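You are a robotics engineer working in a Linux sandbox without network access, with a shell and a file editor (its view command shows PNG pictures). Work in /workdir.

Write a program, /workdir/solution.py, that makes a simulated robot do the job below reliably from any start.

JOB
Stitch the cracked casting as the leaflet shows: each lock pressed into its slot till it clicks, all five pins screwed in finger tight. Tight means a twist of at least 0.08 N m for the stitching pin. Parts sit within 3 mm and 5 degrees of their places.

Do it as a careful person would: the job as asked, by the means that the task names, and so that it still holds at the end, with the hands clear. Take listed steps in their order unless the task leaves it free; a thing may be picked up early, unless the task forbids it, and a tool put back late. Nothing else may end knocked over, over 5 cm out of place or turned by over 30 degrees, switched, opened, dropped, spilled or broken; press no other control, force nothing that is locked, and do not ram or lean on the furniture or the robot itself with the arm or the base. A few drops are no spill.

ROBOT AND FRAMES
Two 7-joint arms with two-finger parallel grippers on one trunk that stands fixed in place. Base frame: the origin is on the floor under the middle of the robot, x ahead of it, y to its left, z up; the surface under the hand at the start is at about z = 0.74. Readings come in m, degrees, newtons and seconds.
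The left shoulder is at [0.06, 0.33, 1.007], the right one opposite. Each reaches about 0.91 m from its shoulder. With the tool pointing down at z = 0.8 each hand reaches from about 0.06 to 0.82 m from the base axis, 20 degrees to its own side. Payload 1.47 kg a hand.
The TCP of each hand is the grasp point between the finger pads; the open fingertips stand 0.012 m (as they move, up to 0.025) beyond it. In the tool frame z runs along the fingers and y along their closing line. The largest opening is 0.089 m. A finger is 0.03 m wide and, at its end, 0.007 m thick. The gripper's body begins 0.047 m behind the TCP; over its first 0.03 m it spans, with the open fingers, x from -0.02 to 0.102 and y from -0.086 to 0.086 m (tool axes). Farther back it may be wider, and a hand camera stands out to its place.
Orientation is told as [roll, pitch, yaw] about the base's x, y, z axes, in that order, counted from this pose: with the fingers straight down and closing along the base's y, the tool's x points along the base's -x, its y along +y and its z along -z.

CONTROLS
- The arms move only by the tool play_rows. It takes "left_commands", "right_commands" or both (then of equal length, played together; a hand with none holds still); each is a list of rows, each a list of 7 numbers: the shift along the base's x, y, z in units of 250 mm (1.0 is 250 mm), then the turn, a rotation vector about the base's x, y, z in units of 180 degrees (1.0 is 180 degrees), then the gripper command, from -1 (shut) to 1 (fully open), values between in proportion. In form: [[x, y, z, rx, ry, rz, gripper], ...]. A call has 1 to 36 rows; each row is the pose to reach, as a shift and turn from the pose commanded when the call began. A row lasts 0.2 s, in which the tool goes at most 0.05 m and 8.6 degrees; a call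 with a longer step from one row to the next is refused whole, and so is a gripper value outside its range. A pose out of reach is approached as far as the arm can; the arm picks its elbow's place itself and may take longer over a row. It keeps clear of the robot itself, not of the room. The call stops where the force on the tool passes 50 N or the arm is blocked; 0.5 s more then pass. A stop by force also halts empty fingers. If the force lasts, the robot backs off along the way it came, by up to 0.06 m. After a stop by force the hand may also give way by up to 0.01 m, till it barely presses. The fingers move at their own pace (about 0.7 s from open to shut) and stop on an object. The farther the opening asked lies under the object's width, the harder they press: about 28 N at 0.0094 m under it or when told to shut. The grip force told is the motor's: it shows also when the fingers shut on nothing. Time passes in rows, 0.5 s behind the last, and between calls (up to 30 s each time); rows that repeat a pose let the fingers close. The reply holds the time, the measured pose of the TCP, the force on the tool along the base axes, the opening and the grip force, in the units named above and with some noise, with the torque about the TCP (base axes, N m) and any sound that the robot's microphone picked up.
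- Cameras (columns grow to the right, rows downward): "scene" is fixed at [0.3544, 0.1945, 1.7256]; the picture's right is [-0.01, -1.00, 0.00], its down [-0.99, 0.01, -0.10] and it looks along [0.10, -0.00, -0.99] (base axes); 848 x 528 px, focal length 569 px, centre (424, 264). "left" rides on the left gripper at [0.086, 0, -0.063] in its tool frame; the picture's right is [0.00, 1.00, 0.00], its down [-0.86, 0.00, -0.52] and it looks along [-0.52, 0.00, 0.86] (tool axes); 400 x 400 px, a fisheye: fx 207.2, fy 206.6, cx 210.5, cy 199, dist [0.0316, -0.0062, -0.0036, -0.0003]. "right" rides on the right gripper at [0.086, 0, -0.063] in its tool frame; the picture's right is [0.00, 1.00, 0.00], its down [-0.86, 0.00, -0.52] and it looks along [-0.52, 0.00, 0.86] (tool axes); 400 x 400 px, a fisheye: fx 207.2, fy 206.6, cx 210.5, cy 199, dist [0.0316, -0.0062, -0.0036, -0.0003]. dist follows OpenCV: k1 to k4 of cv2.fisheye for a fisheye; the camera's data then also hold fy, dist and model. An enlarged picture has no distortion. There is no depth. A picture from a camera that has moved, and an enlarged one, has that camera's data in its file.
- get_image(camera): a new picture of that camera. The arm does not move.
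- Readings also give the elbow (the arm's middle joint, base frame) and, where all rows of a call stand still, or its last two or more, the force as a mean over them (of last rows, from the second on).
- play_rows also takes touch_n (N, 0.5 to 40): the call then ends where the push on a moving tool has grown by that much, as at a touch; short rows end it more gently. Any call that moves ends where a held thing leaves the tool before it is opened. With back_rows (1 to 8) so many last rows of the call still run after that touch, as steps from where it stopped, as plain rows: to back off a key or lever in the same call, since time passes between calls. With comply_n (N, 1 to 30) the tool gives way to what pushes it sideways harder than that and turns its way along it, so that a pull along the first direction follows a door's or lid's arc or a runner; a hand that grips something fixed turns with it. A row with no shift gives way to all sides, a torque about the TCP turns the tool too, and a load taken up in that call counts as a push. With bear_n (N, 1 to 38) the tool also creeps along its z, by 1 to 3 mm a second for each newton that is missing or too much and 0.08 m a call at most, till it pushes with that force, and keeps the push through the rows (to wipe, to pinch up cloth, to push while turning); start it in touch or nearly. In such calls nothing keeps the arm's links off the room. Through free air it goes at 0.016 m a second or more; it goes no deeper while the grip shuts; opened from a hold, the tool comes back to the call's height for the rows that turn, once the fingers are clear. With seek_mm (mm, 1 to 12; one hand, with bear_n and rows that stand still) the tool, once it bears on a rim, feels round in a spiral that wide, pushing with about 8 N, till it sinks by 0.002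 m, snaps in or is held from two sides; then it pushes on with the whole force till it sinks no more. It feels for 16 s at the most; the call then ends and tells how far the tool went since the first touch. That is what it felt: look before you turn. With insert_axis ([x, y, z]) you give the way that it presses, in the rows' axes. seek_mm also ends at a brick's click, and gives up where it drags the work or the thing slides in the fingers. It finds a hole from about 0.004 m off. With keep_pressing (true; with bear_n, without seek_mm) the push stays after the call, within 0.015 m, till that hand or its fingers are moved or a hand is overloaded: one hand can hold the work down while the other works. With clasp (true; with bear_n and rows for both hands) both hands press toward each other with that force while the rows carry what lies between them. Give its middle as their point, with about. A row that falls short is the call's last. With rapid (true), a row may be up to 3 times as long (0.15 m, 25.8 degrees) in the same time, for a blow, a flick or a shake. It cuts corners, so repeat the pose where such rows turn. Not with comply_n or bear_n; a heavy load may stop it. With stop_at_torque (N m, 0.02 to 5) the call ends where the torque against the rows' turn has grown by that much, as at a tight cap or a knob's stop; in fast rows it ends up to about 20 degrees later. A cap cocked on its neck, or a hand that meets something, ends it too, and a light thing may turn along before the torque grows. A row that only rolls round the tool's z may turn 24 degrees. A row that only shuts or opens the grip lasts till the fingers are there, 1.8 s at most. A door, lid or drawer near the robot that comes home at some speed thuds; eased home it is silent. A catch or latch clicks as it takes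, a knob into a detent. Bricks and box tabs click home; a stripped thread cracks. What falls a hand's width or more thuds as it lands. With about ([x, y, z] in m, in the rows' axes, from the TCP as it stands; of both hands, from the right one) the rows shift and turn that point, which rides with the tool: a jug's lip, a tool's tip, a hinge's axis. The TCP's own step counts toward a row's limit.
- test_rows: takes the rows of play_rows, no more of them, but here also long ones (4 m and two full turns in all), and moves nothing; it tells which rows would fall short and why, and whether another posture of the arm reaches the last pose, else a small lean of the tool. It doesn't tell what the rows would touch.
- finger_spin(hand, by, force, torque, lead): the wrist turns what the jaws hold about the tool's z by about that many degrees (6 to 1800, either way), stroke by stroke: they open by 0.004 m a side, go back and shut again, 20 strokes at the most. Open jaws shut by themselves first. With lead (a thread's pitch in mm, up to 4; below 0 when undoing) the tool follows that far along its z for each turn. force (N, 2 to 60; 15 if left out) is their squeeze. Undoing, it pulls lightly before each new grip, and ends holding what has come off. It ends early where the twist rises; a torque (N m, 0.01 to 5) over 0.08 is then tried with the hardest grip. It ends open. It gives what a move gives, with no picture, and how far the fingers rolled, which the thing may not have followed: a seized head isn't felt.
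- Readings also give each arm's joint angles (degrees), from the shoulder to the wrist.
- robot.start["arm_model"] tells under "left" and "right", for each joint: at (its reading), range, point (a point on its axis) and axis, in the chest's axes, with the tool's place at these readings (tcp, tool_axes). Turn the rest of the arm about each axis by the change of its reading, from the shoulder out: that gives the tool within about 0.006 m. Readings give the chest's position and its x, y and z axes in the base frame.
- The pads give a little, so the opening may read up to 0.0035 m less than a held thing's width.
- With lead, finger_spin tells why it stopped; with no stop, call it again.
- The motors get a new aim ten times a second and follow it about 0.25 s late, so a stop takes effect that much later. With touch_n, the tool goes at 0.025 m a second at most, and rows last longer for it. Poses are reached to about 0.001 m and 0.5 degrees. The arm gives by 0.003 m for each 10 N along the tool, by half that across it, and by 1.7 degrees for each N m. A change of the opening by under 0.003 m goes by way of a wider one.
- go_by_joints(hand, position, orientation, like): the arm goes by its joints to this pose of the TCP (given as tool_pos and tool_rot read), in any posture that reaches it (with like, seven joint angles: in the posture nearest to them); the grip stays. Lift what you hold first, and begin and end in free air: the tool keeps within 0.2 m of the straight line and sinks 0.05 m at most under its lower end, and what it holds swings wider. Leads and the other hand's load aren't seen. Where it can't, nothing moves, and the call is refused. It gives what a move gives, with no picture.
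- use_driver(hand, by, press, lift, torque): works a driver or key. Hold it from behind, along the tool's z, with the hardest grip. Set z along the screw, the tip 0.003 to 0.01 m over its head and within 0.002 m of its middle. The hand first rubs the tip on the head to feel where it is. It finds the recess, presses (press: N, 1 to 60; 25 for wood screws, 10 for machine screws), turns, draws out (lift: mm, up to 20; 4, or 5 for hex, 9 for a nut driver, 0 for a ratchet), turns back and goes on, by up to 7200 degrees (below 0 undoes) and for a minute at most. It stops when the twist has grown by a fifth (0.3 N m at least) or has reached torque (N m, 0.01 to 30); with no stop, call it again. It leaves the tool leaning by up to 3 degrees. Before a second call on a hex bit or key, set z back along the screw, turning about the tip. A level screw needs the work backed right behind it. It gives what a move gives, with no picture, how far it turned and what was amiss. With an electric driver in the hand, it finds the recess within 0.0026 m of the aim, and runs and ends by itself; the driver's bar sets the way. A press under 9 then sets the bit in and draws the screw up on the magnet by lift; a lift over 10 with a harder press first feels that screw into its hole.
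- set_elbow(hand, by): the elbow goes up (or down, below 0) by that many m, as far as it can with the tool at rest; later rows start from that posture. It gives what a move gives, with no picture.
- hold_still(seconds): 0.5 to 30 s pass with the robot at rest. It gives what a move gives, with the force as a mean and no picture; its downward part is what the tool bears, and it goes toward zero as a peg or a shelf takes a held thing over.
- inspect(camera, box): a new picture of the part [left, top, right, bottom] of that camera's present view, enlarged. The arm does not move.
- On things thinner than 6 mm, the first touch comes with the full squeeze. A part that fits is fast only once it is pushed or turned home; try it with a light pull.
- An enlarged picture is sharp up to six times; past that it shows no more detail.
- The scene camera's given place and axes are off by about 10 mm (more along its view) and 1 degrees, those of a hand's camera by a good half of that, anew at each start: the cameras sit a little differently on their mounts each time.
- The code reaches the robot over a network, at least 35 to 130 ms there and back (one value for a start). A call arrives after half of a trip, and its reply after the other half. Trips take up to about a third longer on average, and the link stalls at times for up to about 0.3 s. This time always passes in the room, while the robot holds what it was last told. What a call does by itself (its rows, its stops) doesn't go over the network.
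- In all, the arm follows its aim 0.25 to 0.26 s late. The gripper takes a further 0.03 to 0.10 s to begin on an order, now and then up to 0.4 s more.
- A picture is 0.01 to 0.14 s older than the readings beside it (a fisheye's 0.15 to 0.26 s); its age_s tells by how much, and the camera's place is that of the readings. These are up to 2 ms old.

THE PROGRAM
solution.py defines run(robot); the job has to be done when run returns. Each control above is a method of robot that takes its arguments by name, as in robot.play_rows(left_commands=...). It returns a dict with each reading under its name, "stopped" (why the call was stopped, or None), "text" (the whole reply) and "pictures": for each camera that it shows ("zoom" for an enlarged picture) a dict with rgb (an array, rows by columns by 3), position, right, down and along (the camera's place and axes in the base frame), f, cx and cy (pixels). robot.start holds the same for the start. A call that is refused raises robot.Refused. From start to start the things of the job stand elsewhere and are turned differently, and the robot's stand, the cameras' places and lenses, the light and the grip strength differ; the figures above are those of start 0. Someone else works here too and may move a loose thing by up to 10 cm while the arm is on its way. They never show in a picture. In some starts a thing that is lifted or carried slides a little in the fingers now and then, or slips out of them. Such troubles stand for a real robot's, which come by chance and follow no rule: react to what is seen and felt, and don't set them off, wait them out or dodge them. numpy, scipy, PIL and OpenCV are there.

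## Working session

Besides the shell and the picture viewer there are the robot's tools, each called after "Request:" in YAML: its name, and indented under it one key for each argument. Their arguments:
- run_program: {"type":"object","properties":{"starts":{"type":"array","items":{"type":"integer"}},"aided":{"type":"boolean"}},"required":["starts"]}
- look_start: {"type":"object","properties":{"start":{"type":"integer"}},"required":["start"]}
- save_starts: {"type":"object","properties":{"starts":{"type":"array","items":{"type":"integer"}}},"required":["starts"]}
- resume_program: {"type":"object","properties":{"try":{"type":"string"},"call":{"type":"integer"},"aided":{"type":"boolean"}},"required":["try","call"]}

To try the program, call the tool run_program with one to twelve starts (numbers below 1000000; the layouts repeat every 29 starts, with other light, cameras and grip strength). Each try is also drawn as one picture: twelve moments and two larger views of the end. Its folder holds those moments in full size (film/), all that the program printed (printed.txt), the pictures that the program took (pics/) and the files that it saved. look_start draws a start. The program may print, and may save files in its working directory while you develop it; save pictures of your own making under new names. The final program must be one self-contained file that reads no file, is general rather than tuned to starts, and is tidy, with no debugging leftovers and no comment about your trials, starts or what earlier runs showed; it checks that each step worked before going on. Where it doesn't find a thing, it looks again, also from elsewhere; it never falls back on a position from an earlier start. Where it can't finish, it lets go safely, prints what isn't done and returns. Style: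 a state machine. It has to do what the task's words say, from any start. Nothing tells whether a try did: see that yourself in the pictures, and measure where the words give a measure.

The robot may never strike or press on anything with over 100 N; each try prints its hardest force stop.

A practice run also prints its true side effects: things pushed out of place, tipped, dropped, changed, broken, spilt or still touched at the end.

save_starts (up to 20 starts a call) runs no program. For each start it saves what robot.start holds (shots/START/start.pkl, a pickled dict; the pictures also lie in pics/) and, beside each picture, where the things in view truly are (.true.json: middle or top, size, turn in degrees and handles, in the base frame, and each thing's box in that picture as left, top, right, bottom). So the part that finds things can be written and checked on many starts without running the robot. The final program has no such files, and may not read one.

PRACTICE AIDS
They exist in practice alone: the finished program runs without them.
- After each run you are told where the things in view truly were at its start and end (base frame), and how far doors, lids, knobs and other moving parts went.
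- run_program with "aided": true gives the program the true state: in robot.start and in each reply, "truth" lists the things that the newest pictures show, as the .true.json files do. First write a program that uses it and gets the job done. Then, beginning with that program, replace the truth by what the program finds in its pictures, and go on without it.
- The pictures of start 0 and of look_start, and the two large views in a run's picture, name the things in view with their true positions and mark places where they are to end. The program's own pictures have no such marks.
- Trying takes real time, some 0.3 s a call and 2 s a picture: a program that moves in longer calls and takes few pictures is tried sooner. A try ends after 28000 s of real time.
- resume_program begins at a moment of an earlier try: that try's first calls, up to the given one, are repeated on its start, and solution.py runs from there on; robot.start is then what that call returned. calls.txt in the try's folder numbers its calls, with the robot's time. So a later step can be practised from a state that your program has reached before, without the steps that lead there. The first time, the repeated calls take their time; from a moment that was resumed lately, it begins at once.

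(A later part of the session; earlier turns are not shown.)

Request:
run_program:
  starts: [0,1,3,27,5,14,2,26]
  aided: true

```text
start 0: the program ran to its end; ended at 510 s after 348 calls; force stops 0; side effects: none; picture: runs/013_start0/film.png
truly, at the start (base frame, m): medium stitching lock middle [0.514, 0.322, 0.748], turned -88.0 degrees; long stitching lock middle [0.621, 0.454, 0.748], turned 42.0 degrees; long stitching lock middle [0.416, 0.403, 0.748], turned 177.0 degrees; medium stitching lock middle [0.442, 0.308, 0.748], turned 174.0 degrees; short stitching lock middle [0.461, 0.22, 0.748], turned 82.0 degrees; short stitching lock middle [0.513, 0.424, 0.748], turned -175.0 degrees; stitching pin middle [0.626, -0.007, 0.759], turned -161.0 degrees; stitching pin middle [0.44, -0.104, 0.759], turned 104.0 degrees; stitching pin middle [0.481, 0.036, 0.759], turned -62.0 degrees; stitching pin middle [0.677, 0.169, 0.759], turned 10.0 degrees; stitching pin middle [0.411, 0.111, 0.759], turned 9.0 degrees; pin rack middle [0.592, -0.065, 0.749], turned -90.0 degrees; cracked casting middle [0.582, 0.17, 0.753], turned -90.0 degrees; brass wire wheel middle [0.427, -0.247, 0.747], turned -56.0 degrees; brass wire wheel middle [0.532, -0.247, 0.747], turned -39.0 degrees; red nylon wheel middle [0.427, -0.341, 0.747], turned -22.0 degrees
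truly, at the end (base frame, m): medium stitching lock middle [0.571, 0.275, 0.765], turned -91.0 degrees; long stitching lock middle [0.58, 0.191, 0.765], turned -90.0 degrees; long stitching lock middle [0.578, 0.233, 0.765], turned 90.0 degrees; medium stitching lock middle [0.452, 0.362, 0.748], turned 175.0 degrees; short stitching lock middle [0.461, 0.22, 0.748], turned 82.0 degrees; short stitching lock middle [0.513, 0.424, 0.748], turned -175.0 degrees; stitching pin middle [0.626, -0.007, 0.759], turned -161.0 degrees; stitching pin middle [0.44, -0.104, 0.759], turned 104.0 degrees; stitching pin middle [0.481, 0.036, 0.759], turned -62.0 degrees; stitching pin middle [0.677, 0.169, 0.759], turned 10.0 degrees; stitching pin middle [0.411, 0.111, 0.759], turned 9.0 degrees; steel wire wheel middle [0.427, -0.435, 0.747], turned -73.0 degrees; brush head gearbox middle [0.5, -0.585, 0.81], turned -90.0 degrees; red nylon wheel middle [0.427, -0.341, 0.747], turned -22.0 degrees; red nylon wheel middle [0.532, -0.435, 0.747], turned -5.0 degrees; spacer collar middle [0.397, -0.72, 0.747], turned -90.0 degrees
PICK: the fingers shut to 0 mm, not on the medium lock
Not done: medium lock 2, short lock 1, short lock 2, pin 1, pin 2, pin 3, pin 4, pin 5

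start 1: the program ran to its end; ended at 1022 s after 585 calls; force stops 0; side effects: none; picture: runs/013_start1/film.png
truly, at the start (base frame, m): medium stitching lock middle [0.659, 0.564, 0.748], turned -76.0 degrees; long stitching lock middle [0.61, 0.409, 0.748], turned 37.0 degrees; long stitching lock middle [0.764, 0.345, 0.748], turned -173.0 degrees; medium stitching lock middle [0.592, 0.492, 0.748], turned 84.0 degrees; short stitching lock middle [0.519, 0.373, 0.748], turned -81.0 degrees; short stitching lock middle [0.475, 0.318, 0.748], turned 113.0 degrees; stitching pin middle [0.523, 0.245, 0.759], turned 68.0 degrees; stitching pin middle [0.765, -0.059, 0.759], turned -83.0 degrees; stitching pin middle [0.527, 0.135, 0.759], turned 99.0 degrees; stitching pin middle [0.749, 0.113, 0.759], turned 156.0 degrees; stitching pin middle [0.51, -0.055, 0.759], turned -27.0 degrees; brass wire wheel middle [0.477, -0.197, 0.747], turned -56.0 degrees; pin rack middle [0.642, -0.015, 0.749], turned -90.0 degrees; cracked casting middle [0.632, 0.22, 0.753], turned -90.0 degrees; brass wire wheel middle [0.582, -0.197, 0.747], turned -39.0 degrees
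truly, at the end (base frame, m): medium stitching lock middle [0.643, 0.199, 0.765], turned -90.0 degrees; long stitching lock middle [0.628, 0.283, 0.765], turned 90.0 degrees; long stitching lock middle [0.63, 0.241, 0.765], turned 90.0 degrees; medium stitching lock middle [0.621, 0.325, 0.765], turned 90.0 degrees; short stitching lock middle [0.638, 0.157, 0.765], turned -90.0 degrees; short stitching lock middle [0.636, 0.115, 0.765], turned 90.0 degrees; stitching pin middle [0.625, 0.304, 0.771], turned 150.0 degrees; stitching pin middle [0.636, 0.136, 0.771], turned -70.0 degrees; stitching pin middle [0.628, 0.262, 0.771], turned -91.0 degrees; stitching pin middle [0.642, 0.178, 0.771], turned 150.0 degrees; stitching pin middle [0.637, 0.22, 0.771], turned 69.0 degrees; steel wire wheel middle [0.477, -0.385, 0.747], turned -73.0 degrees; brush head gearbox middle [0.55, -0.535, 0.81], turned -90.0 degrees; spacer collar middle [0.447, -0.67, 0.747], turned -90.0 degrees; spacer collar middle [0.512, -0.67, 0.747], turned -21.0 degrees; red nylon wheel middle [0.477, -0.291, 0.747], turned -22.0 degrees
CARRY: the medium lock has slipped out
EXAMINE: the short lock is not where it was
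SCREW: play_rows was refused: row 1 steps farther than a row can; nothing moved
INSERT: the pin stopped -2.7 mm deep
SCREW: play_rows was refused: row 1 steps farther than a row can; nothing moved
SCREW: play_rows was refused: row 1 steps farther than a row can; nothing moved
All six locks are pressed in and all five pins are tight.

start 3: the program ran to its end; ended at 927 s after 548 calls; force stops 0; side effects: none; picture: runs/013_start3/film.png
truly, at the start (base frame, m): medium stitching lock middle [0.525, 0.029, 0.748], turned 170.0 degrees; long stitching lock middle [0.726, 0.305, 0.748], turned -47.0 degrees; long stitching lock middle [0.466, 0.095, 0.748], turned 139.0 degrees; medium stitching lock middle [0.475, 0.275, 0.748], turned 74.0 degrees; short stitching lock middle [0.631, 0.354, 0.748], turned -1.0 degrees; short stitching lock middle [0.445, 0.39, 0.748], turned 11.0 degrees; stitching pin middle [0.792, -0.221, 0.759], turned -50.0 degrees; stitching pin middle [0.514, -0.026, 0.759], turned -59.0 degrees; stitching pin middle [0.442, -0.244, 0.759], turned 45.0 degrees; stitching pin middle [0.735, 0.128, 0.759], turned -129.0 degrees; stitching pin middle [0.554, -0.24, 0.759], turned 51.0 degrees; brass wire wheel middle [0.477, -0.347, 0.747], turned -56.0 degrees; cracked casting middle [0.632, 0.07, 0.753], turned -90.0 degrees; pin rack middle [0.642, -0.165, 0.749], turned -90.0 degrees; brass wire wheel middle [0.582, -0.347, 0.747], turned -39.0 degrees; red nylon wheel middle [0.477, -0.441, 0.747], turned -22.0 degrees
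truly, at the end (base frame, m): medium stitching lock middle [0.643, 0.049, 0.765], turned -90.0 degrees; long stitching lock middle [0.628, 0.133, 0.765], turned -90.0 degrees; long stitching lock middle [0.63, 0.091, 0.765], turned 90.0 degrees; medium stitching lock middle [0.621, 0.175, 0.765], turned 90.0 degrees; short stitching lock middle [0.636, -0.035, 0.765], turned -90.0 degrees; short stitching lock middle [0.638, 0.007, 0.765], turned -90.0 degrees; stitching pin middle [0.636, -0.014, 0.771], turned -30.0 degrees; stitching pin middle [0.625, 0.154, 0.771], turned 10.0 degrees; stitching pin middle [0.628, 0.112, 0.771], turned 130.0 degrees; stitching pin middle [0.637, 0.07, 0.771], turned -51.0 degrees; stitching pin middle [0.642, 0.028, 0.771], turned 70.0 degrees; steel wire wheel middle [0.477, -0.535, 0.747], turned -73.0 degrees; red nylon wheel middle [0.477, -0.441, 0.747], turned -22.0 degrees; wooden caddy middle [0.417, 0.675, 0.762], turned -90.0 degrees; brass wire wheel middle [0.477, -0.347, 0.747], turned -56.0 degrees; red nylon wheel middle [0.582, -0.535, 0.747], turned -5.0 degrees
SCREW: play_rows was refused: row 1 steps farther than a row can; nothing moved
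All six locks are pressed in and all five pins are tight.

start 27: the program ran to its end; ended at 925 s after 501 calls; force stops 0; side effects: none; picture: runs/013_start27/film.png
truly, at the start (base frame, m): medium stitching lock middle [0.372, 0.19, 0.748], turned -82.0 degrees; long stitching lock middle [0.612, 0.41, 0.748], turned -163.0 degrees; long stitching lock middle [0.638, 0.223, 0.748], turned -171.0 degrees; medium stitching lock middle [0.682, 0.388, 0.748], turned -97.0 degrees; short stitching lock middle [0.651, 0.143, 0.748], turned -179.0 degrees; short stitching lock middle [0.47, 0.347, 0.748], turned 172.0 degrees; stitching pin middle [0.373, -0.033, 0.759], turned 7.0 degrees; stitching pin middle [0.423, 0.13, 0.759], turned 69.0 degrees; stitching pin middle [0.516, -0.068, 0.758], turned 115.0 degrees; stitching pin middle [0.659, -0.114, 0.759], turned -32.0 degrees; stitching pin middle [0.659, -0.006, 0.759], turned -160.0 degrees; pin rack middle [0.503, -0.11, 0.749], turned -110.0 degrees; cracked casting middle [0.532, 0.12, 0.753], turned -90.0 degrees; brass wire wheel middle [0.482, -0.297, 0.747], turned -39.0 degrees; brass wire wheel middle [0.377, -0.297, 0.747], turned -56.0 degrees; steel wire wheel middle [0.482, -0.391, 0.747], turned -90.0 degrees
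truly, at the end (base frame, m): medium stitching lock middle [0.543, 0.099, 0.765], turned -90.0 degrees; long stitching lock middle [0.53, 0.141, 0.765], turned 90.0 degrees; long stitching lock middle [0.528, 0.183, 0.765], turned 90.0 degrees; medium stitching lock middle [0.521, 0.225, 0.765], turned -90.0 degrees; short stitching lock middle [0.538, 0.057, 0.765], turned 90.0 degrees; short stitching lock middle [0.536, 0.015, 0.765], turned 90.0 degrees; stitching pin middle [0.525, 0.204, 0.771], turned 70.0 degrees; stitching pin middle [0.528, 0.162, 0.771], turned 130.0 degrees; stitching pin middle [0.542, 0.078, 0.771], turned 161.0 degrees; stitching pin middle [0.536, 0.036, 0.771], turned -31.0 degrees; stitching pin middle [0.537, 0.12, 0.771], turned -50.0 degrees; steel wire wheel middle [0.377, -0.485, 0.747], turned -73.0 degrees; red nylon wheel middle [0.377, -0.391, 0.747], turned -22.0 degrees; red nylon wheel middle [0.482, -0.485, 0.747], turned -5.0 degrees; brush head gearbox middle [0.45, -0.635, 0.81], turned -90.0 degrees; steel wire wheel middle [0.482, -0.391, 0.747], turned -90.0 degrees
PICK: the fingers shut to 0 mm, not on the long lock
All six locks are pressed in and all five pins are tight.

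start 5: the program ran to its end; ended at 999 s after 596 calls; force stops 0; side effects: none; picture: runs/013_start5/film.png
truly, at the start (base frame, m): medium stitching lock middle [0.475, 0.387, 0.748], turned -48.0 degrees; long stitching lock middle [0.71, 0.315, 0.748], turned 152.0 degrees; long stitching lock middle [0.623, 0.272, 0.748], turned -81.0 degrees; medium stitching lock middle [0.569, 0.311, 0.748], turned -105.0 degrees; short stitching lock middle [0.6, 0.374, 0.748], turned -22.0 degrees; short stitching lock middle [0.475, 0.249, 0.748], turned 178.0 degrees; stitching pin middle [0.759, -0.176, 0.759], turned -2.0 degrees; stitching pin middle [0.812, -0.245, 0.759], turned 156.0 degrees; stitching pin middle [0.53, -0.174, 0.759], turned 2.0 degrees; stitching pin middle [0.474, -0.107, 0.759], turned -74.0 degrees; stitching pin middle [0.763, -0.143, 0.759], turned 144.0 degrees; brush head gearbox middle [0.55, -0.685, 0.81], turned -90.0 degrees; steel wire wheel middle [0.477, -0.535, 0.747], turned -73.0 degrees; red nylon wheel middle [0.582, -0.535, 0.747], turned -5.0 degrees; red nylon wheel middle [0.477, -0.441, 0.747], turned -22.0 degrees; spacer collar middle [0.512, -0.82, 0.747], turned -21.0 degrees
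truly, at the end (base frame, m): medium stitching lock middle [0.643, 0.049, 0.765], turned -90.0 degrees; long stitching lock middle [0.63, 0.091, 0.765], turned 90.0 degrees; long stitching lock middle [0.628, 0.133, 0.765], turned -90.0 degrees; medium stitching lock middle [0.621, 0.175, 0.765], turned -90.0 degrees; short stitching lock middle [0.638, 0.007, 0.765], turned -90.0 degrees; short stitching lock middle [0.636, -0.035, 0.765], turned 90.0 degrees; stitching pin middle [0.642, 0.028, 0.771], turned 10.0 degrees; stitching pin middle [0.636, -0.014, 0.771], turned 170.0 degrees; stitching pin middle [0.625, 0.154, 0.771], turned 69.0 degrees; stitching pin middle [0.628, 0.112, 0.771], turned 10.0 degrees; stitching pin middle [0.637, 0.07, 0.772], turned 150.0 degrees; steel wire wheel middle [0.477, -0.535, 0.747], turned -73.0 degrees; red nylon wheel middle [0.477, -0.441, 0.747], turned -22.0 degrees; wooden caddy middle [0.417, 0.675, 0.762], turned -90.0 degrees; brass wire wheel middle [0.477, -0.347, 0.747], turned -56.0 degrees; red nylon wheel middle [0.582, -0.535, 0.747], turned -5.0 degrees
PICK: the fingers shut to 0 mm, not on the long lock
SCREW: play_rows was refused: row 1 steps farther than a row can; nothing moved
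CALIBRATE: the right camera's views of the casting do not agree
All six locks are pressed in and all five pins are tight.

start 14: the program ran to its end; ended at 693 s after 467 calls; force stops 0; side effects: none; picture: runs/013_start14/film.png
truly, at the start (base frame, m): medium stitching lock middle [0.687, 0.32, 0.748], turned -138.0 degrees; long stitching lock middle [0.652, 0.402, 0.748], turned 112.0 degrees; long stitching lock middle [0.762, 0.434, 0.748], turned 117.0 degrees; medium stitching lock middle [0.48, 0.14, 0.748], turned 43.0 degrees; short stitching lock middle [0.551, 0.256, 0.748], turned -126.0 degrees; short stitching lock middle [0.523, 0.425, 0.748], turned 32.0 degrees; stitching pin middle [0.504, -0.15, 0.759], turned -127.0 degrees; stitching pin middle [0.826, -0.172, 0.759], turned -98.0 degrees; stitching pin middle [0.688, -0.254, 0.759], turned 103.0 degrees; stitching pin middle [0.648, -0.25, 0.759], turned 69.0 degrees; stitching pin middle [0.45, -0.198, 0.759], turned -54.0 degrees; steel wire wheel middle [0.477, -0.535, 0.747], turned -73.0 degrees; red nylon wheel middle [0.477, -0.441, 0.747], turned -22.0 degrees; brush head gearbox middle [0.55, -0.685, 0.81], turned -90.0 degrees; red nylon wheel middle [0.582, -0.535, 0.747], turned -5.0 degrees; steel wire wheel middle [0.582, -0.441, 0.747], turned -90.0 degrees
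truly, at the end (base frame, m): medium stitching lock middle [0.687, 0.32, 0.748], turned -138.0 degrees; long stitching lock middle [0.63, 0.091, 0.766], turned 90.0 degrees; long stitching lock middle [0.628, 0.133, 0.765], turned 90.0 degrees; medium stitching lock middle [0.48, 0.14, 0.748], turned 43.0 degrees; short stitching lock middle [0.551, 0.256, 0.748], turned -126.0 degrees; short stitching lock middle [0.523, 0.425, 0.748], turned 32.0 degrees; stitching pin middle [0.504, -0.15, 0.759], turned -127.0 degrees; stitching pin middle [0.826, -0.172, 0.759], turned -98.0 degrees; stitching pin middle [0.688, -0.254, 0.759], turned 103.0 degrees; stitching pin middle [0.648, -0.25, 0.759], turned 69.0 degrees; stitching pin middle [0.45, -0.198, 0.759], turned -54.0 degrees; steel wire wheel middle [0.477, -0.535, 0.747], turned -73.0 degrees; red nylon wheel middle [0.477, -0.441, 0.747], turned -22.0 degrees; wooden caddy middle [0.417, 0.675, 0.762], turned -90.0 degrees; brass wire wheel middle [0.477, -0.347, 0.747], turned -56.0 degrees; red nylon wheel middle [0.582, -0.535, 0.747], turned -5.0 degrees
PICK: the long lock has slipped out
PICK: the long lock has slipped out
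SEARCH: the left hand has no clear way to [ 0.48  -0.102  0.93 ]
EXAMINE: the left hand has no clear way to [ 0.46  -0.017  0.829]
EXAMINE: the left hand has no clear way to [ 0.46  -0.017  0.829]
EXAMINE: the left hand has no clear way to [ 0.46  -0.017  0.829]
PICK: the left hand has no clear way to [ 0.46  -0.012  0.83 ]
EXAMINE: the left hand has no clear way to [ 0.46  -0.012  0.83 ]
EXAMINE: the left hand has no clear way to [ 0.46  -0.012  0.83 ]
CARRY: the long lock has slipped out
CARRY: the left hand has no clear way to [0.63  0.091 0.819]
CARRY: the left hand has no clear way to [0.63  0.091 0.819]
SEARCH: the left hand has no clear way to [ 0.488 -0.104  0.93 ]
EXAMINE: the left hand has no clear way to [ 0.488 -0.025  0.838]
CARRY: the left hand has no clear way to [0.623 0.091 0.822]
CARRY: the left hand has no clear way to [0.623 0.091 0.822]
SEARCH: the left hand has no clear way to [ 0.487 -0.102  0.93 ]
EXAMINE: the left hand has no clear way to [ 0.488 -0.027  0.839]
CARRY: the left hand has no clear way to [0.646 0.091 0.822]
PRESS: the left hand has no clear way to [0.63  0.091 0.81 ]
PRESS: the left hand has no clear way to [0.63  0.091 0.81 ]
PRESS: the left hand has no clear way to [0.63  0.091 0.81 ]
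PRESS: the left hand has no clear way to [0.63  0.091 0.81 ]
PRESS: the left hand has no clear way to [0.63  0.091 0.81 ]
PRESS: the left hand has no clear way to [0.63  0.091 0.81 ]
PRESS: the left hand has no clear way to [0.63  0.091 0.81 ]
PRESS: the left hand has no clear way to [0.63  0.091 0.81 ]
PRESS: the left hand has no clear way to [0.63  0.091 0.81 ]
PRESS: the left hand has no clear way to [0.63  0.091 0.81 ]
PRESS: the left hand has no clear way to [0.63  0.091 0.81 ]
PRESS: the left hand has no clear way to [0.63  0.091 0.81 ]
PRESS: the left hand has no clear way to [0.63  0.091 0.81 ]
PRESS: the left hand has no clear way to [0.63  0.091 0.81 ]
Not done: long lock 2, medium lock 1, medium lock 2, short lock 1, short lock 2, pin 1, pin 2, pin 3, pin 4, pin 5

start 2: the program ran to its end; ended at 907 s after 674 calls; force stops 0; side effects: none; picture: runs/013_start2/film.png
truly, at the start (base frame, m): medium stitching lock middle [0.791, 0.47, 0.748], turned -121.0 degrees; long stitching lock middle [0.513, 0.447, 0.748], turned -172.0 degrees; long stitching lock middle [0.662, 0.55, 0.748], turned -33.0 degrees; medium stitching lock middle [0.469, 0.206, 0.748], turned -155.0 degrees; short stitching lock middle [0.626, 0.388, 0.748], turned 49.0 degrees; short stitching lock middle [0.668, 0.468, 0.748], turned -31.0 degrees; stitching pin middle [0.393, 0.185, 0.759], turned 39.0 degrees; stitching pin middle [0.783, -0.105, 0.759], turned 138.0 degrees; stitching pin middle [0.68, 0.254, 0.759], turned -14.0 degrees; stitching pin middle [0.425, 0.284, 0.759], turned 36.0 degrees; stitching pin middle [0.518, -0.033, 0.759], turned 49.0 degrees; pin rack middle [0.513, 0.014, 0.749], turned -102.0 degrees; brass wire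 wheel middle [0.427, -0.197, 0.747], turned -56.0 degrees; brass wire wheel middle [0.532, -0.197, 0.747], turned -39.0 degrees; cracked casting middle [0.582, 0.22, 0.753], turned -90.0 degrees; red nylon wheel middle [0.427, -0.291, 0.747], turned -22.0 degrees
truly, at the end (base frame, m): medium stitching lock middle [0.571, 0.325, 0.765], turned -90.0 degrees; long stitching lock middle [0.578, 0.283, 0.765], turned -90.0 degrees; long stitching lock middle [0.58, 0.241, 0.765], turned -90.0 degrees; medium stitching lock middle [0.593, 0.199, 0.765], turned 90.0 degrees; short stitching lock middle [0.588, 0.157, 0.765], turned 90.0 degrees; short stitching lock middle [0.586, 0.115, 0.765], turned -91.0 degrees; stitching pin middle [0.578, 0.262, 0.771], turned 70.0 degrees; stitching pin middle [0.586, 0.136, 0.78], turned 150.0 degrees; stitching pin middle [0.592, 0.178, 0.771], turned -50.0 degrees; stitching pin middle [0.575, 0.304, 0.771], turned 91.0 degrees; stitching pin middle [0.587, 0.22, 0.771], turned 131.0 degrees; brush head gearbox middle [0.5, -0.535, 0.81], turned -90.0 degrees; steel wire wheel middle [0.427, -0.385, 0.747], turned -73.0 degrees; spacer collar middle [0.397, -0.67, 0.747], turned -90.0 degrees; spacer collar middle [0.462, -0.67, 0.747], turned -21.0 degrees; red nylon wheel middle [0.427, -0.291, 0.747], turned -22.0 degrees
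PICK: the fingers shut to 0 mm, not on the medium lock
SCREW: play_rows was refused: row 1 steps farther than a row can; nothing moved
ALIGN: the casting is not where it was
FIND_CASTING: the left hand has no clear way to [0.55  0.145 0.99 ]
FIND_CASTING: the left hand has no clear way to [0.55  0.145 0.99 ]
FIND_CASTING: the left hand has no clear way to [0.55  0.145 0.99 ]
FIND_CASTING: the left hand has no clear way to [0.55  0.145 0.99 ]
FIND_CASTING: the left hand has no clear way to [0.55  0.145 0.99 ]
FIND_CASTING: the left hand has no clear way to [0.55  0.145 0.99 ]
FIND_CASTING: the left hand has no clear way to [0.55  0.145 0.99 ]
FIND_CASTING: the left hand has no clear way to [0.55  0.145 0.99 ]
FIND_CASTING: the left hand has no clear way to [0.55  0.145 0.99 ]
FIND_CASTING: the left hand has no clear way to [0.55  0.145 0.99 ]
FIND_CASTING: the left hand has no clear way to [0.55  0.145 0.99 ]
FIND_CASTING: the left hand has no clear way to [0.55  0.145 0.99 ]
FIND_CASTING: the left hand has no clear way to [0.55  0.145 0.99 ]
FIND_CASTING: the left hand has no clear way to [0.55  0.145 0.99 ]
FIND_CASTING: the left hand has no clear way to [0.55  0.145 0.99 ]
FIND_CASTING: the left hand has no clear way to [0.55  0.145 0.99 ]
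FIND_CASTING: the left hand has no clear way to [0.55  0.145 0.99 ]
FIND_CASTING: the left hand has no clear way to [0.55  0.145 0.99 ]
FIND_CASTING: the left hand has no clear way to [0.55  0.145 0.99 ]
FIND_CASTING: the left hand has no clear way to [0.55  0.145 0.99 ]
FIND_CASTING: the left hand has no clear way to [0.55  0.145 0.99 ]
FIND_CASTING: the left hand has no clear way to [0.55  0.145 0.99 ]
FIND_CASTING: the left hand has no clear way to [0.55  0.145 0.99 ]
FIND_CASTING: the left hand has no clear way to [0.55  0.145 0.99 ]
FIND_CASTING: the left hand has no clear way to [0.55  0.145 0.99 ]
FIND_CASTING: the left hand has no clear way to [0.55  0.145 0.99 ]
FIND_CASTING: the left hand has no clear way to [0.55  0.145 0.99 ]
Not done: pin 5

start 26: the program ran to its end; ended at 886 s after 595 calls; force stops 0; side effects: none; picture: runs/013_start26/film.png
truly, at the start (base frame, m): medium stitching lock middle [0.46, 0.257, 0.748], turned 123.0 degrees; long stitching lock middle [0.774, 0.384, 0.748], turned 62.0 degrees; long stitching lock middle [0.64, 0.39, 0.748], turned -78.0 degrees; medium stitching lock middle [0.733, 0.017, 0.748], turned -173.0 degrees; short stitching lock middle [0.594, 0.308, 0.748], turned 141.0 degrees; short stitching lock middle [0.515, 0.002, 0.748], turned 134.0 degrees; stitching pin middle [0.45, 0.019, 0.759], turned -170.0 degrees; stitching pin middle [0.779, -0.166, 0.759], turned 179.0 degrees; stitching pin middle [0.492, -0.244, 0.759], turned 139.0 degrees; stitching pin middle [0.751, -0.044, 0.759], turned -125.0 degrees; stitching pin middle [0.488, -0.052, 0.759], turned 38.0 degrees; steel wire wheel middle [0.477, -0.535, 0.747], turned -73.0 degrees; red nylon wheel middle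 [0.477, -0.441, 0.747], turned -22.0 degrees; red nylon wheel middle [0.582, -0.535, 0.747], turned -5.0 degrees; brush head gearbox middle [0.55, -0.685, 0.81], turned -90.0 degrees; steel wire wheel middle [0.582, -0.441, 0.747], turned -90.0 degrees
truly, at the end (base frame, m): medium stitching lock middle [0.643, 0.049, 0.765], turned 90.0 degrees; long stitching lock middle [0.63, 0.091, 0.765], turned 90.0 degrees; long stitching lock middle [0.628, 0.133, 0.765], turned -90.0 degrees; medium stitching lock middle [0.621, 0.175, 0.765], turned -90.0 degrees; short stitching lock middle [0.638, 0.007, 0.766], turned 90.0 degrees; short stitching lock middle [0.636, -0.035, 0.765], turned 90.0 degrees; stitching pin middle [0.45, 0.019, 0.759], turned -170.0 degrees; stitching pin middle [0.779, -0.166, 0.759], turned 179.0 degrees; stitching pin middle [0.492, -0.244, 0.759], turned 139.0 degrees; stitching pin middle [0.751, -0.044, 0.759], turned -125.0 degrees; stitching pin middle [0.488, -0.052, 0.759], turned 38.0 degrees; steel wire wheel middle [0.477, -0.535, 0.747], turned -73.0 degrees; red nylon wheel middle [0.477, -0.441, 0.747], turned -22.0 degrees; wooden caddy middle [0.417, 0.675, 0.762], turned -90.0 degrees; brass wire wheel middle [0.477, -0.347, 0.747], turned -56.0 degrees; red nylon wheel middle [0.582, -0.535, 0.747], turned -5.0 degrees
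CARRY: the long lock has slipped out
EXAMINE: the long lock here is not to be taken now
PICK: the short lock has slipped out
PICK: the fingers shut to 0 mm, not on the short lock
EXAMINE: the short lock here is not to be taken now
CARRY: the left hand has no clear way to [0.639 0.007 0.819]
CARRY: the left hand has no clear way to [0.638 0.007 0.819]
PRESS: the left hand has no clear way to [0.638 0.008 0.81 ]
PRESS: the left hand has no clear way to [0.638 0.008 0.81 ]
PRESS: the left hand has no clear way to [0.638 0.008 0.81 ]
PRESS: the left hand has no clear way to [0.638 0.008 0.81 ]
PRESS: the left hand has no clear way to [0.638 0.008 0.81 ]
PRESS: the left hand has no clear way to [0.638 0.008 0.81 ]
PRESS: the left hand has no clear way to [0.638 0.008 0.81 ]
PRESS: the left hand has no clear way to [0.638 0.008 0.81 ]
PRESS: the left hand has no clear way to [0.638 0.008 0.81 ]
PRESS: the left hand has no clear way to [0.638 0.008 0.81 ]
PRESS: the left hand has no clear way to [0.638 0.008 0.81 ]
PRESS: the left hand has no clear way to [0.638 0.008 0.81 ]
PRESS: the left hand has no clear way to [0.638 0.008 0.81 ]
PRESS: the left hand has no clear way to [0.638 0.008 0.81 ]
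PRESS: the left hand has no clear way to [0.638 0.008 0.81 ]
PRESS: the left hand has no clear way to [0.638 0.008 0.81 ]
PRESS: the left hand has no clear way to [0.638 0.008 0.81 ]
PRESS: the left hand has no clear way to [0.638 0.008 0.81 ]
PRESS: the left hand has no clear way to [0.638 0.008 0.81 ]
PRESS: the left hand has no clear way to [0.638 0.008 0.81 ]
PRESS: the left hand has no clear way to [0.638 0.008 0.81 ]
PRESS: the left hand has no clear way to [0.638 0.008 0.81 ]
PRESS: the left hand has no clear way to [0.638 0.008 0.81 ]
Not done: short lock 1, pin 1, pin 2, pin 3, pin 4, pin 5
```

```bash
cd /workdir; python3 dev/brief.py '013*' | sed 's/<<[A-Z_]*: the left hand has no clear way[^>]*>> RECOVER/NOWAY/g' | cut -c1-330
```

```text
##### 013_start0
 MAKE_ROOM FIND_CASTING CALIBRATE SEARCH
  78 c62 l [l long c1.8 p0 b0] held(0.75|-0.5 0.2 -0.0|0.0 -0.2 0.0) snap
 119 c88 l [l long c2.2 p0 b0] held(0.70|-0.2 0.3 0.0|0.0 -0.3 0.1) snap
 157 c115 l [l medium c2.0 p0 b0] <<PICK: the fingers shut to 0 mm, not on the medium lock>> RECOVER SEARCH
 184 c135 l [l medium c3.0 p0 b0] held(0.80|-0.4 0.2 -0.0|-0.0 -0.3 0.0) SEEK snap
 237 c162 l SEARCH CALIBRATE SEARCH
 423 c285 r SEARCH
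 506 c346 r LEAVE <<Not done: medium lock 2, short lock 1, short lock 2, pin 1, pin 2, pin 3, pin 4, pin 5>> end   510.3 
##### 013_start1
 MAKE_ROOM FIND_CASTING CALIBRATE SEARCH
  85 c68 l [l long c5.4 p0 b10] held(0.72|-0.9 -0.3 -0.0|-0.0 -0.9 0.1) snap
 125 c93 l [l long c3.6 p0 b0] held(0.70|0.3 -0.2 0.0|0.0 -0.0 -0.2) snap
 165 c121 l [l medium c1.6 p0 b0] held(0.71|0.1 -0.2 -0.0|-0.0 0.3 -0.1) snap
 196 c145 l [l medium c2.5 p0 b0] <<CARRY: the medium lock has slipped out>> RECOVER SEARCH
 220 c162 l [l medium c3.2 p0 b0] held(0.71|0.1 -0.2 0.0|-0.0 0.3 0.0) snap
 261 c194 l [l short c2.4 p0 b0] held(0.94|-0.0 -0.0 0.0|-0.0 0.0 0.0) snap
 305 c217 l [l short c2.6 p0 b0] <<EXAMINE: the short lock is not where it was>> RECOVER
 327 c227 l [l short c2.4 p0 b0] held(0.91|-0.1 0.0 -0.0|-0.0 0.0 0.0) snap
 376 c254 l [l pin c2.7 p0 b0] held(0.68|-0.2 -0.0 -0.0|0.0 -0.1 0.3) <<SCREW: play_rows was refused: row 1 steps farther than a row can; nothing moved>> RECOVER
 469 c298 l REGRIP
 502 c315 l [l pin c3.8 p0 b0] held(0.72|1.7 0.0 0.0|0.0 0.0 -2.7) <<INSERT: the pin stopped -2.7 mm deep>> held(0.89|-1.4 0.0 0.0|0.0 -0.2 1.6)
 629 c381 l [l pin c3.9 p0 b0] held(0.78|0.3 -0.0 -0.0|-0.0 -0.1 -0.5) <<SCREW: play_rows was refused: row 1 steps farther than a row can; nothing moved>> RECOVER
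 673 c404 l REGRIP <<SCREW: play_rows was refused: row 1 steps farther than a row can; nothing moved>> RECOVER
 729 c432 l REGRIP
 770 c448 l [l pin c6.8 p12 b0] held(1.00|1.0 0.0 0.2|0.5 -0.3 -2.2)
 806 c472 l REGRIP
 898 c516 l [l pin c8.8 p35 b0] held(0.70|-0.1 0.0 -0.1|-0.0 0.1 0.0)
 923 c534 l REGRIP
1018 c580 l LEAVE <<All six locks are pressed in and all five pins are tight.>> end  1021.5 
##### 013_start14
 MAKE_ROOM FIND_CASTING CALIBRATE SEARCH
  75 c64 l [l long c2.3 p0 b0] <<PICK: the long lock has slipped out>> RECOVER SEARCH
  99 c78 l [l long c3.0 p0 b0] held(0.80|-0.0 0.1 -0.0|-0.0 -0.3 0.0) snap
 134 c103 l [l long tilt90.0 c36.0 p0 b0] held(0.95|-0.8 0.2 0.0|0.0 0.6 0.1) SET_DOWN SEARCH
 197 c132 l [l long tilt-90.0 c25.0 p55 b0] <<PICK: the long lock has slipped out>> RECOVER SEARCH <<SEARCH: the left hand has no clear way to [ 0.48  -0.102  0.93 ]>>
 249 c159 l [l long tilt-90.0 c24.6 p55 b0] NOWAY
 249 c165 l [l long tilt-90.0 c29.6 p55 b0] NOWAY
 249 c171 l [l long tilt-90.0 c34.6 p55 b0] NOWAY
 249 c177 l [l long tilt-85.4 c24.5 p-35 b-2] NOWAY
 342 c193 l [l long tilt-85.4 c29.5 p-35 b-2] NOWAY
 342 c199 l [l long tilt-85.4 c34.5 p-35 b-2] NOWAY
 342 c205 l [l long tilt-85.4 c36.9 p0 b5] held(0.90|0.2 0.3 0.0|0.0 -0.3 -0.1) SET_DOWN SEARCH
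 479 c233 l [l long tilt-90.0 c25.6 p55 b-0] <<CARRY: the long lock has slipped out>> RECOVER SEARCH
 529 c256 l [l long c2.1 p0 b0] NOWAY NOWAY held(0.64|1.5 -0.1 -0.0|0.0 0.7 0.2) SET_DOWN SEARCH <<SEARCH: the left hand has no clear way to [ 0.488 -0.104  0.93 ]>>
 573 c298 l [l long c5.7 p-12 b0] NOWAY
 573 c304 l [l long c5.7 p12 b0] NOWAY NOWAY held(0.81|0.1 0.1 0.0|-0.0 -0.1 0.1) SET_DOWN SEARCH <<SEARCH: the left hand has no clear way to [ 0.487 -0.102  0.93 ]>>
 609 c346 l [l long c7.0 p24 b0] NOWAY
 609 c352 l [l long c7.5 p12 b0] NOWAY held(0.78|-0.0 0.1 -0.0|-0.0 -0.0 0.0) NOWAY
 665 c386 l NOWAY
 668 c393 l NOWAY
 668 c399 l NOWAY
 668 c405 l NOWAY
 668 c411 l NOWAY
 668 c417 l NOWAY
 668 c423 l NOWAY
 668 c429 l NOWAY
 668 c435 l NOWAY
 668 c441 l NOWAY
 668 c447 l NOWAY
 668 c453 l NOWAY
 668 c459 l <<PRESS: the left hand has no clear way to [0.63  0.091 0.81 ]>> LEAVE <<Not done: long lock 2, medium lock 1, medium lock 2, short lock 1, short lock 2, pin 1, pin 2, pin 3, pin 4, pin 5>> end   692.8 
##### 013_start2
 MAKE_ROOM FIND_CASTING CALIBRATE SEARCH
 141 c121 l [l long c2.0 p0 b0] held(0.71|-0.1 0.4 0.0|0.0 -0.0 0.2) snap
 174 c141 l [l long c2.3 p0 b0] held(0.76|0.1 0.4 -0.0|-0.0 -0.2 0.2) snap
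 208 c167 l [l medium c1.6 p0 b0] <<PICK: the fingers shut to 0 mm, not on the medium lock>> RECOVER SEARCH
 227 c181 l [l medium c2.0 p0 b0] held(0.72|-0.3 0.3 0.0|-0.0 0.0 0.0) snap
 262 c204 l [l medium c7.3 p24 b0] held(0.78|0.2 0.3 0.1|0.1 0.0 -0.2) snap
 308 c229 l [l short c1.8 p0 b0] held(0.75|0.5 0.5 0.0|0.0 0.1 -0.0) snap
 339 c253 l [l short c2.4 p0 b0] held(0.82|0.2 0.3 -0.0|0.0 0.2 -0.0) snap
 372 c276 l [l pin c3.4 p0 b0] held(0.56|-0.3 0.0 -0.0|-0.0 -0.1 0.9)
 487 c329 l [l pin c3.4 p0 b0] held(0.78|-0.5 0.0 0.0|-0.0 -0.1 -2.4)
 604 c382 l [l pin c3.4 p0 b0] held(0.56|-0.3 0.0 0.0|-0.0 -0.1 -0.0)
 715 c433 l [l pin c5.2 p0 b0] held(0.85|0.2 -0.0 0.0|0.0 -0.1 -0.5) <<SCREW: play_rows was refused: row 1 steps farther than a row can; nothing moved>> RECOVER
 760 c454 l REGRIP
 839 c492 l [l pin c9.2 p45 b0] held(0.98|-0.0 -0.0 -0.0|-0.6 0.1 0.6) <<ALIGN: the casting is not where it was>> RECOVER FIND_CASTING NOWAY FIND_CASTING NOWAY FIND_CASTING NOWAY FIND_CASTING NOWAY FIND_CASTING NOWAY FIND_CASTING NOWAY FIND_CASTING NOWAY FIND_CASTING NOWAY FIND_CASTING NOWAY FIND_CASTING NOWAY FIND_CASTING NOWAY
##### 013_start26
 MAKE_ROOM FIND_CASTING CALIBRATE SEARCH
  76 c65 l [l long c2.3 p0 b0] <<CARRY: the long lock has slipped out>> RECOVER SEARCH
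 105 c82 l [l long c4.1 p0 b0] held(0.68|0.3 0.1 -0.0|-0.0 -0.4 0.2) snap
 149 c109 l [l long tilt90.0 c38.2 p0 b0] held(0.82|-1.7 -0.1 0.0|0.0 0.1 0.3) SET_DOWN SEARCH
 200 c137 l [l long tilt-90.0 c24.8 p55 b0] <<EXAMINE: the long lock here is not to be taken now>> RECOVER
 234 c147 l SEARCH
 266 c163 l [l long tilt-90.0 c24.3 p55 b0] held(0.71|-3.7 -1.4 3.6|0.2 -2.1 0.2) SET_DOWN SEARCH
 338 c193 l [l long c1.5 p0 b0] held(0.61|0.4 0.1 0.0|0.0 -0.2 -0.1) SEEK snap
 390 c217 l [l medium c2.3 p0 b0] held(0.77|-0.9 0.0 1.3|0.0 1.4 0.1) snap
 427 c240 l [l medium c5.7 p-0 b-10] held(0.79|-0.9 -0.1 -0.0|0.0 -0.4 -0.0) snap
 462 c261 l [l short c2.4 p0 b0] <<PICK: the short lock has slipped out>> RECOVER SEARCH
 480 c276 l [l short c2.3 p0 b0] held(0.89|-0.7 -0.0 -0.0|-0.0 -0.0 0.0) SEEK snap
 525 c304 l [l short tilt90.0 c35.5 p0 b0] <<PICK: the fingers shut to 0 mm, not on the short lock>> RECOVER SEARCH
 569 c323 l [l short tilt90.0 c35.4 p0 b0] held(0.75|0.4 -0.0 -0.0|-0.0 0.2 -0.0) SET_DOWN SEARCH
 630 c352 l [l short tilt-90.0 c24.8 p55 b-0] <<EXAMINE: the short lock here is not to be taken now>> RECOVER
 659 c362 l SEARCH
 695 c372 l [l short tilt-90.0 c25.9 p55 b0] held(0.78|-3.0 -0.3 3.8|0.0 2.7 0.0) SET_DOWN SEARCH
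 771 c399 l [l short c2.4 p0 b0] NOWAY NOWAY held(0.84|0.3 0.0 0.0|-0.0 0.3 0.0) SET_DOWN SEARCH
 802 c433 l [l short c6.5 p24 b-0] held(0.92|0.0 0.2 0.0|-0.0 0.1 0.1) NOWAY
 836 c460 l NOWAY
 838 c467 l NOWAY
 838 c473 l NOWAY
 838 c479 l NOWAY
 838 c485 l NOWAY
 838 c491 l NOWAY
 838 c497 l NOWAY
 838 c503 l NOWAY
 838 c509 l NOWAY
 838 c515 l NOWAY
 838 c521 l NOWAY
 838 c527 l NOWAY
 838 c533 l NOWAY
 838 c539 l NOWAY
 838 c545 l NOWAY
 838 c551 l NOWAY
 838 c557 l NOWAY
 838 c563 l NOWAY
 838 c569 l NOWAY
 838 c575 l NOWAY
 838 c581 l NOWAY
 838 c587 l <<PRESS: the left hand has no clear way to [0.638 0.008 0.81 ]>> LEAVE <<Not done: short lock 1, pin 1, pin 2, pin 3, pin 4, pin 5>> end   886.1 
##### 013_start27
 MAKE_ROOM FIND_CASTING CALIBRATE SEARCH
  77 c63 l [l long c1.9 p0 b0] <<PICK: the fingers shut to 0 mm, not on the long lock>> RECOVER SEARCH
  98 c77 l [l long c2.0 p0 b0] held(0.56|0.2 0.2 0.0|0.0 -0.5 -0.1) snap
 134 c101 l [l long c7.4 p0 b10] held(0.55|-0.1 -0.1 0.0|-0.0 -0.4 -0.1) SEEK
 178 c123 l [l medium c2.2 p0 b0] held(0.71|-0.4 0.1 -0.0|0.0 -0.2 -0.0) SEEK snap
 228 c147 l [l medium c2.2 p0 b0] held(0.70|-0.1 0.2 -0.0|-0.0 -0.2 0.1) snap
 257 c169 l [l short c2.1 p0 b0] held(0.88|0.3 0.2 -0.0|0.0 0.0 0.1) snap
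 290 c192 l [l short c2.9 p0 b0] held(0.86|0.0 0.1 0.0|0.0 0.1 -0.1) snap
 324 c214 l [l pin c2.9 p0 b0] held(1.00|-0.0 -0.0 -0.0|0.0 -0.3 -0.4)
 439 c265 l [l pin c2.7 p0 b0] held(0.91|-0.1 -0.0 0.0|0.0 -0.1 1.6)
 552 c315 l [l pin c3.4 p0 b0] held(0.87|0.8 -0.0 -0.0|-0.0 -0.2 1.6)
 669 c366 l [l pin tilt30.0 c5.1 p0 b0] held(0.59|-2.3 0.0 1.3|2.1 -0.0 3.7)
 717 c391 l REGRIP
 804 c435 l [l pin c6.7 p12 b0] held(0.94|0.2 -0.0 0.1|0.3 -0.2 -1.4)
 833 c455 l REGRIP
 921 c499 l LEAVE <<All six locks are pressed in and all five pins are tight.>> end   925.3 
##### 013_start3
 MAKE_ROOM FIND_CASTING CALIBRATE SEARCH
  80 c67 l [l long c2.1 p0 b0] held(0.59|0.2 0.0 0.0|0.0 -0.6 -0.1) snap
 117 c89 l [l long c2.4 p0 b0] held(0.60|0.4 -0.0 0.0|0.0 0.0 -0.2) snap
 154 c118 l [l medium c1.4 p0 b0] held(0.69|-0.2 0.0 0.0|-0.0 -0.0 -0.2) snap
 187 c145 l [l medium c1.9 p0 b0] held(0.73|-0.3 0.0 -0.0|0.0 -0.1 -0.2) snap
 221 c168 l [l short c2.1 p0 b0] held(0.76|-0.5 0.2 0.0|0.0 0.0 0.0) snap
 254 c191 l [l short c2.1 p0 b0] held(0.82|-0.6 0.1 0.0|-0.0 -0.1 -0.0) snap
 287 c214 l [l pin c3.6 p0 b0] held(0.66|-0.2 -0.0 -0.0|-0.0 -0.0 0.2)
 401 c269 l [l pin c3.8 p0 b0] held(0.58|-0.1 -0.0 -0.0|-0.0 -0.0 1.1) <<SCREW: play_rows was refused: row 1 steps farther than a row can; nothing moved>> RECOVER
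 446 c292 l REGRIP
 526 c330 l [l pin c5.5 p0 b0] held(0.96|-0.1 0.0 -0.0|0.0 -0.1 -1.1)
 640 c385 l [l pin c7.4 p12 b-0] held(0.75|-0.2 -0.0 -0.1|-0.1 -0.1 0.5)
 672 c404 l REGRIP
 764 c449 l CALIBRATE
 797 c479 r [r pin c7.2 p12 b-0] held(0.86|0.2 0.0 0.0|0.3 -0.2 -1.4)
 831 c500 r REGRIP
 922 c545 r LEAVE <<All six locks are pressed in and all five pins are tight.>> end   927.0 
##### 013_start5
 MAKE_ROOM FIND_CASTING CALIBRATE SEARCH
  84 c69 l [l long c2.2 p0 b0] held(0.73|0.5 0.1 0.0|0.0 0.3 -0.1) snap
 120 c93 l [l long c2.2 p0 b0] <<PICK: the fingers shut to 0 mm, not on the long lock>> RECOVER SEARCH
 139 c108 l [l long c3.0 p0 b0] held(0.87|-0.0 -0.1 -0.0|0.0 -0.3 -0.2) snap
 174 c134 l [l medium c2.2 p0 b0] held(0.75|0.3 0.1 -0.0|0.0 -0.2 0.1) SEEK snap
 219 c159 l [l medium c1.5 p0 b0] held(0.77|-0.1 -0.1 0.0|-0.0 0.0 -0.4) snap
 251 c182 l [l short c2.0 p0 b0] held(0.89|-0.4 -0.1 0.0|-0.0 0.0 -0.1) snap
 286 c206 l [l short c2.3 p0 b0] held(0.87|0.2 -0.1 0.0|0.0 0.1 -0.1) snap
 319 c230 l [l pin c4.0 p0 b0] held(1.00|-0.3 0.0 0.0|0.0 -0.2 -0.9)
 435 c286 l [l pin c3.9 p0 b0] held(0.79|-0.2 -0.0 0.0|0.0 -0.1 0.1)
 547 c336 l [l pin c10.5 p55 b0] held(0.74|-0.1 0.0 -0.1|-0.4 -0.0 0.3)
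 582 c358 l REGRIP
 673 c402 l [l pin c10.7 p45 b0] held(1.00|-0.0 -0.0 -0.0|0.1 0.0 -0.1)
 700 c419 l REGRIP <<SCREW: play_rows was refused: row 1 steps farther than a row can; nothing moved>> RECOVER
 718 c431 l REGRIP
 804 c472 l CALIBRATE <<CALIBRATE: the right camera's views of the casting do not agree>> RECOVER
 839 c503 r CALIBRATE
 874 c530 r [r pin c7.6 p12 b0] held(0.92|1.9 -0.0 -0.8|1.3 -2.1 -12.2)
 904 c549 r REGRIP
 994 c593 r LEAVE <<All six locks are pressed in and all five pins are tight.>> end   999.4 
```

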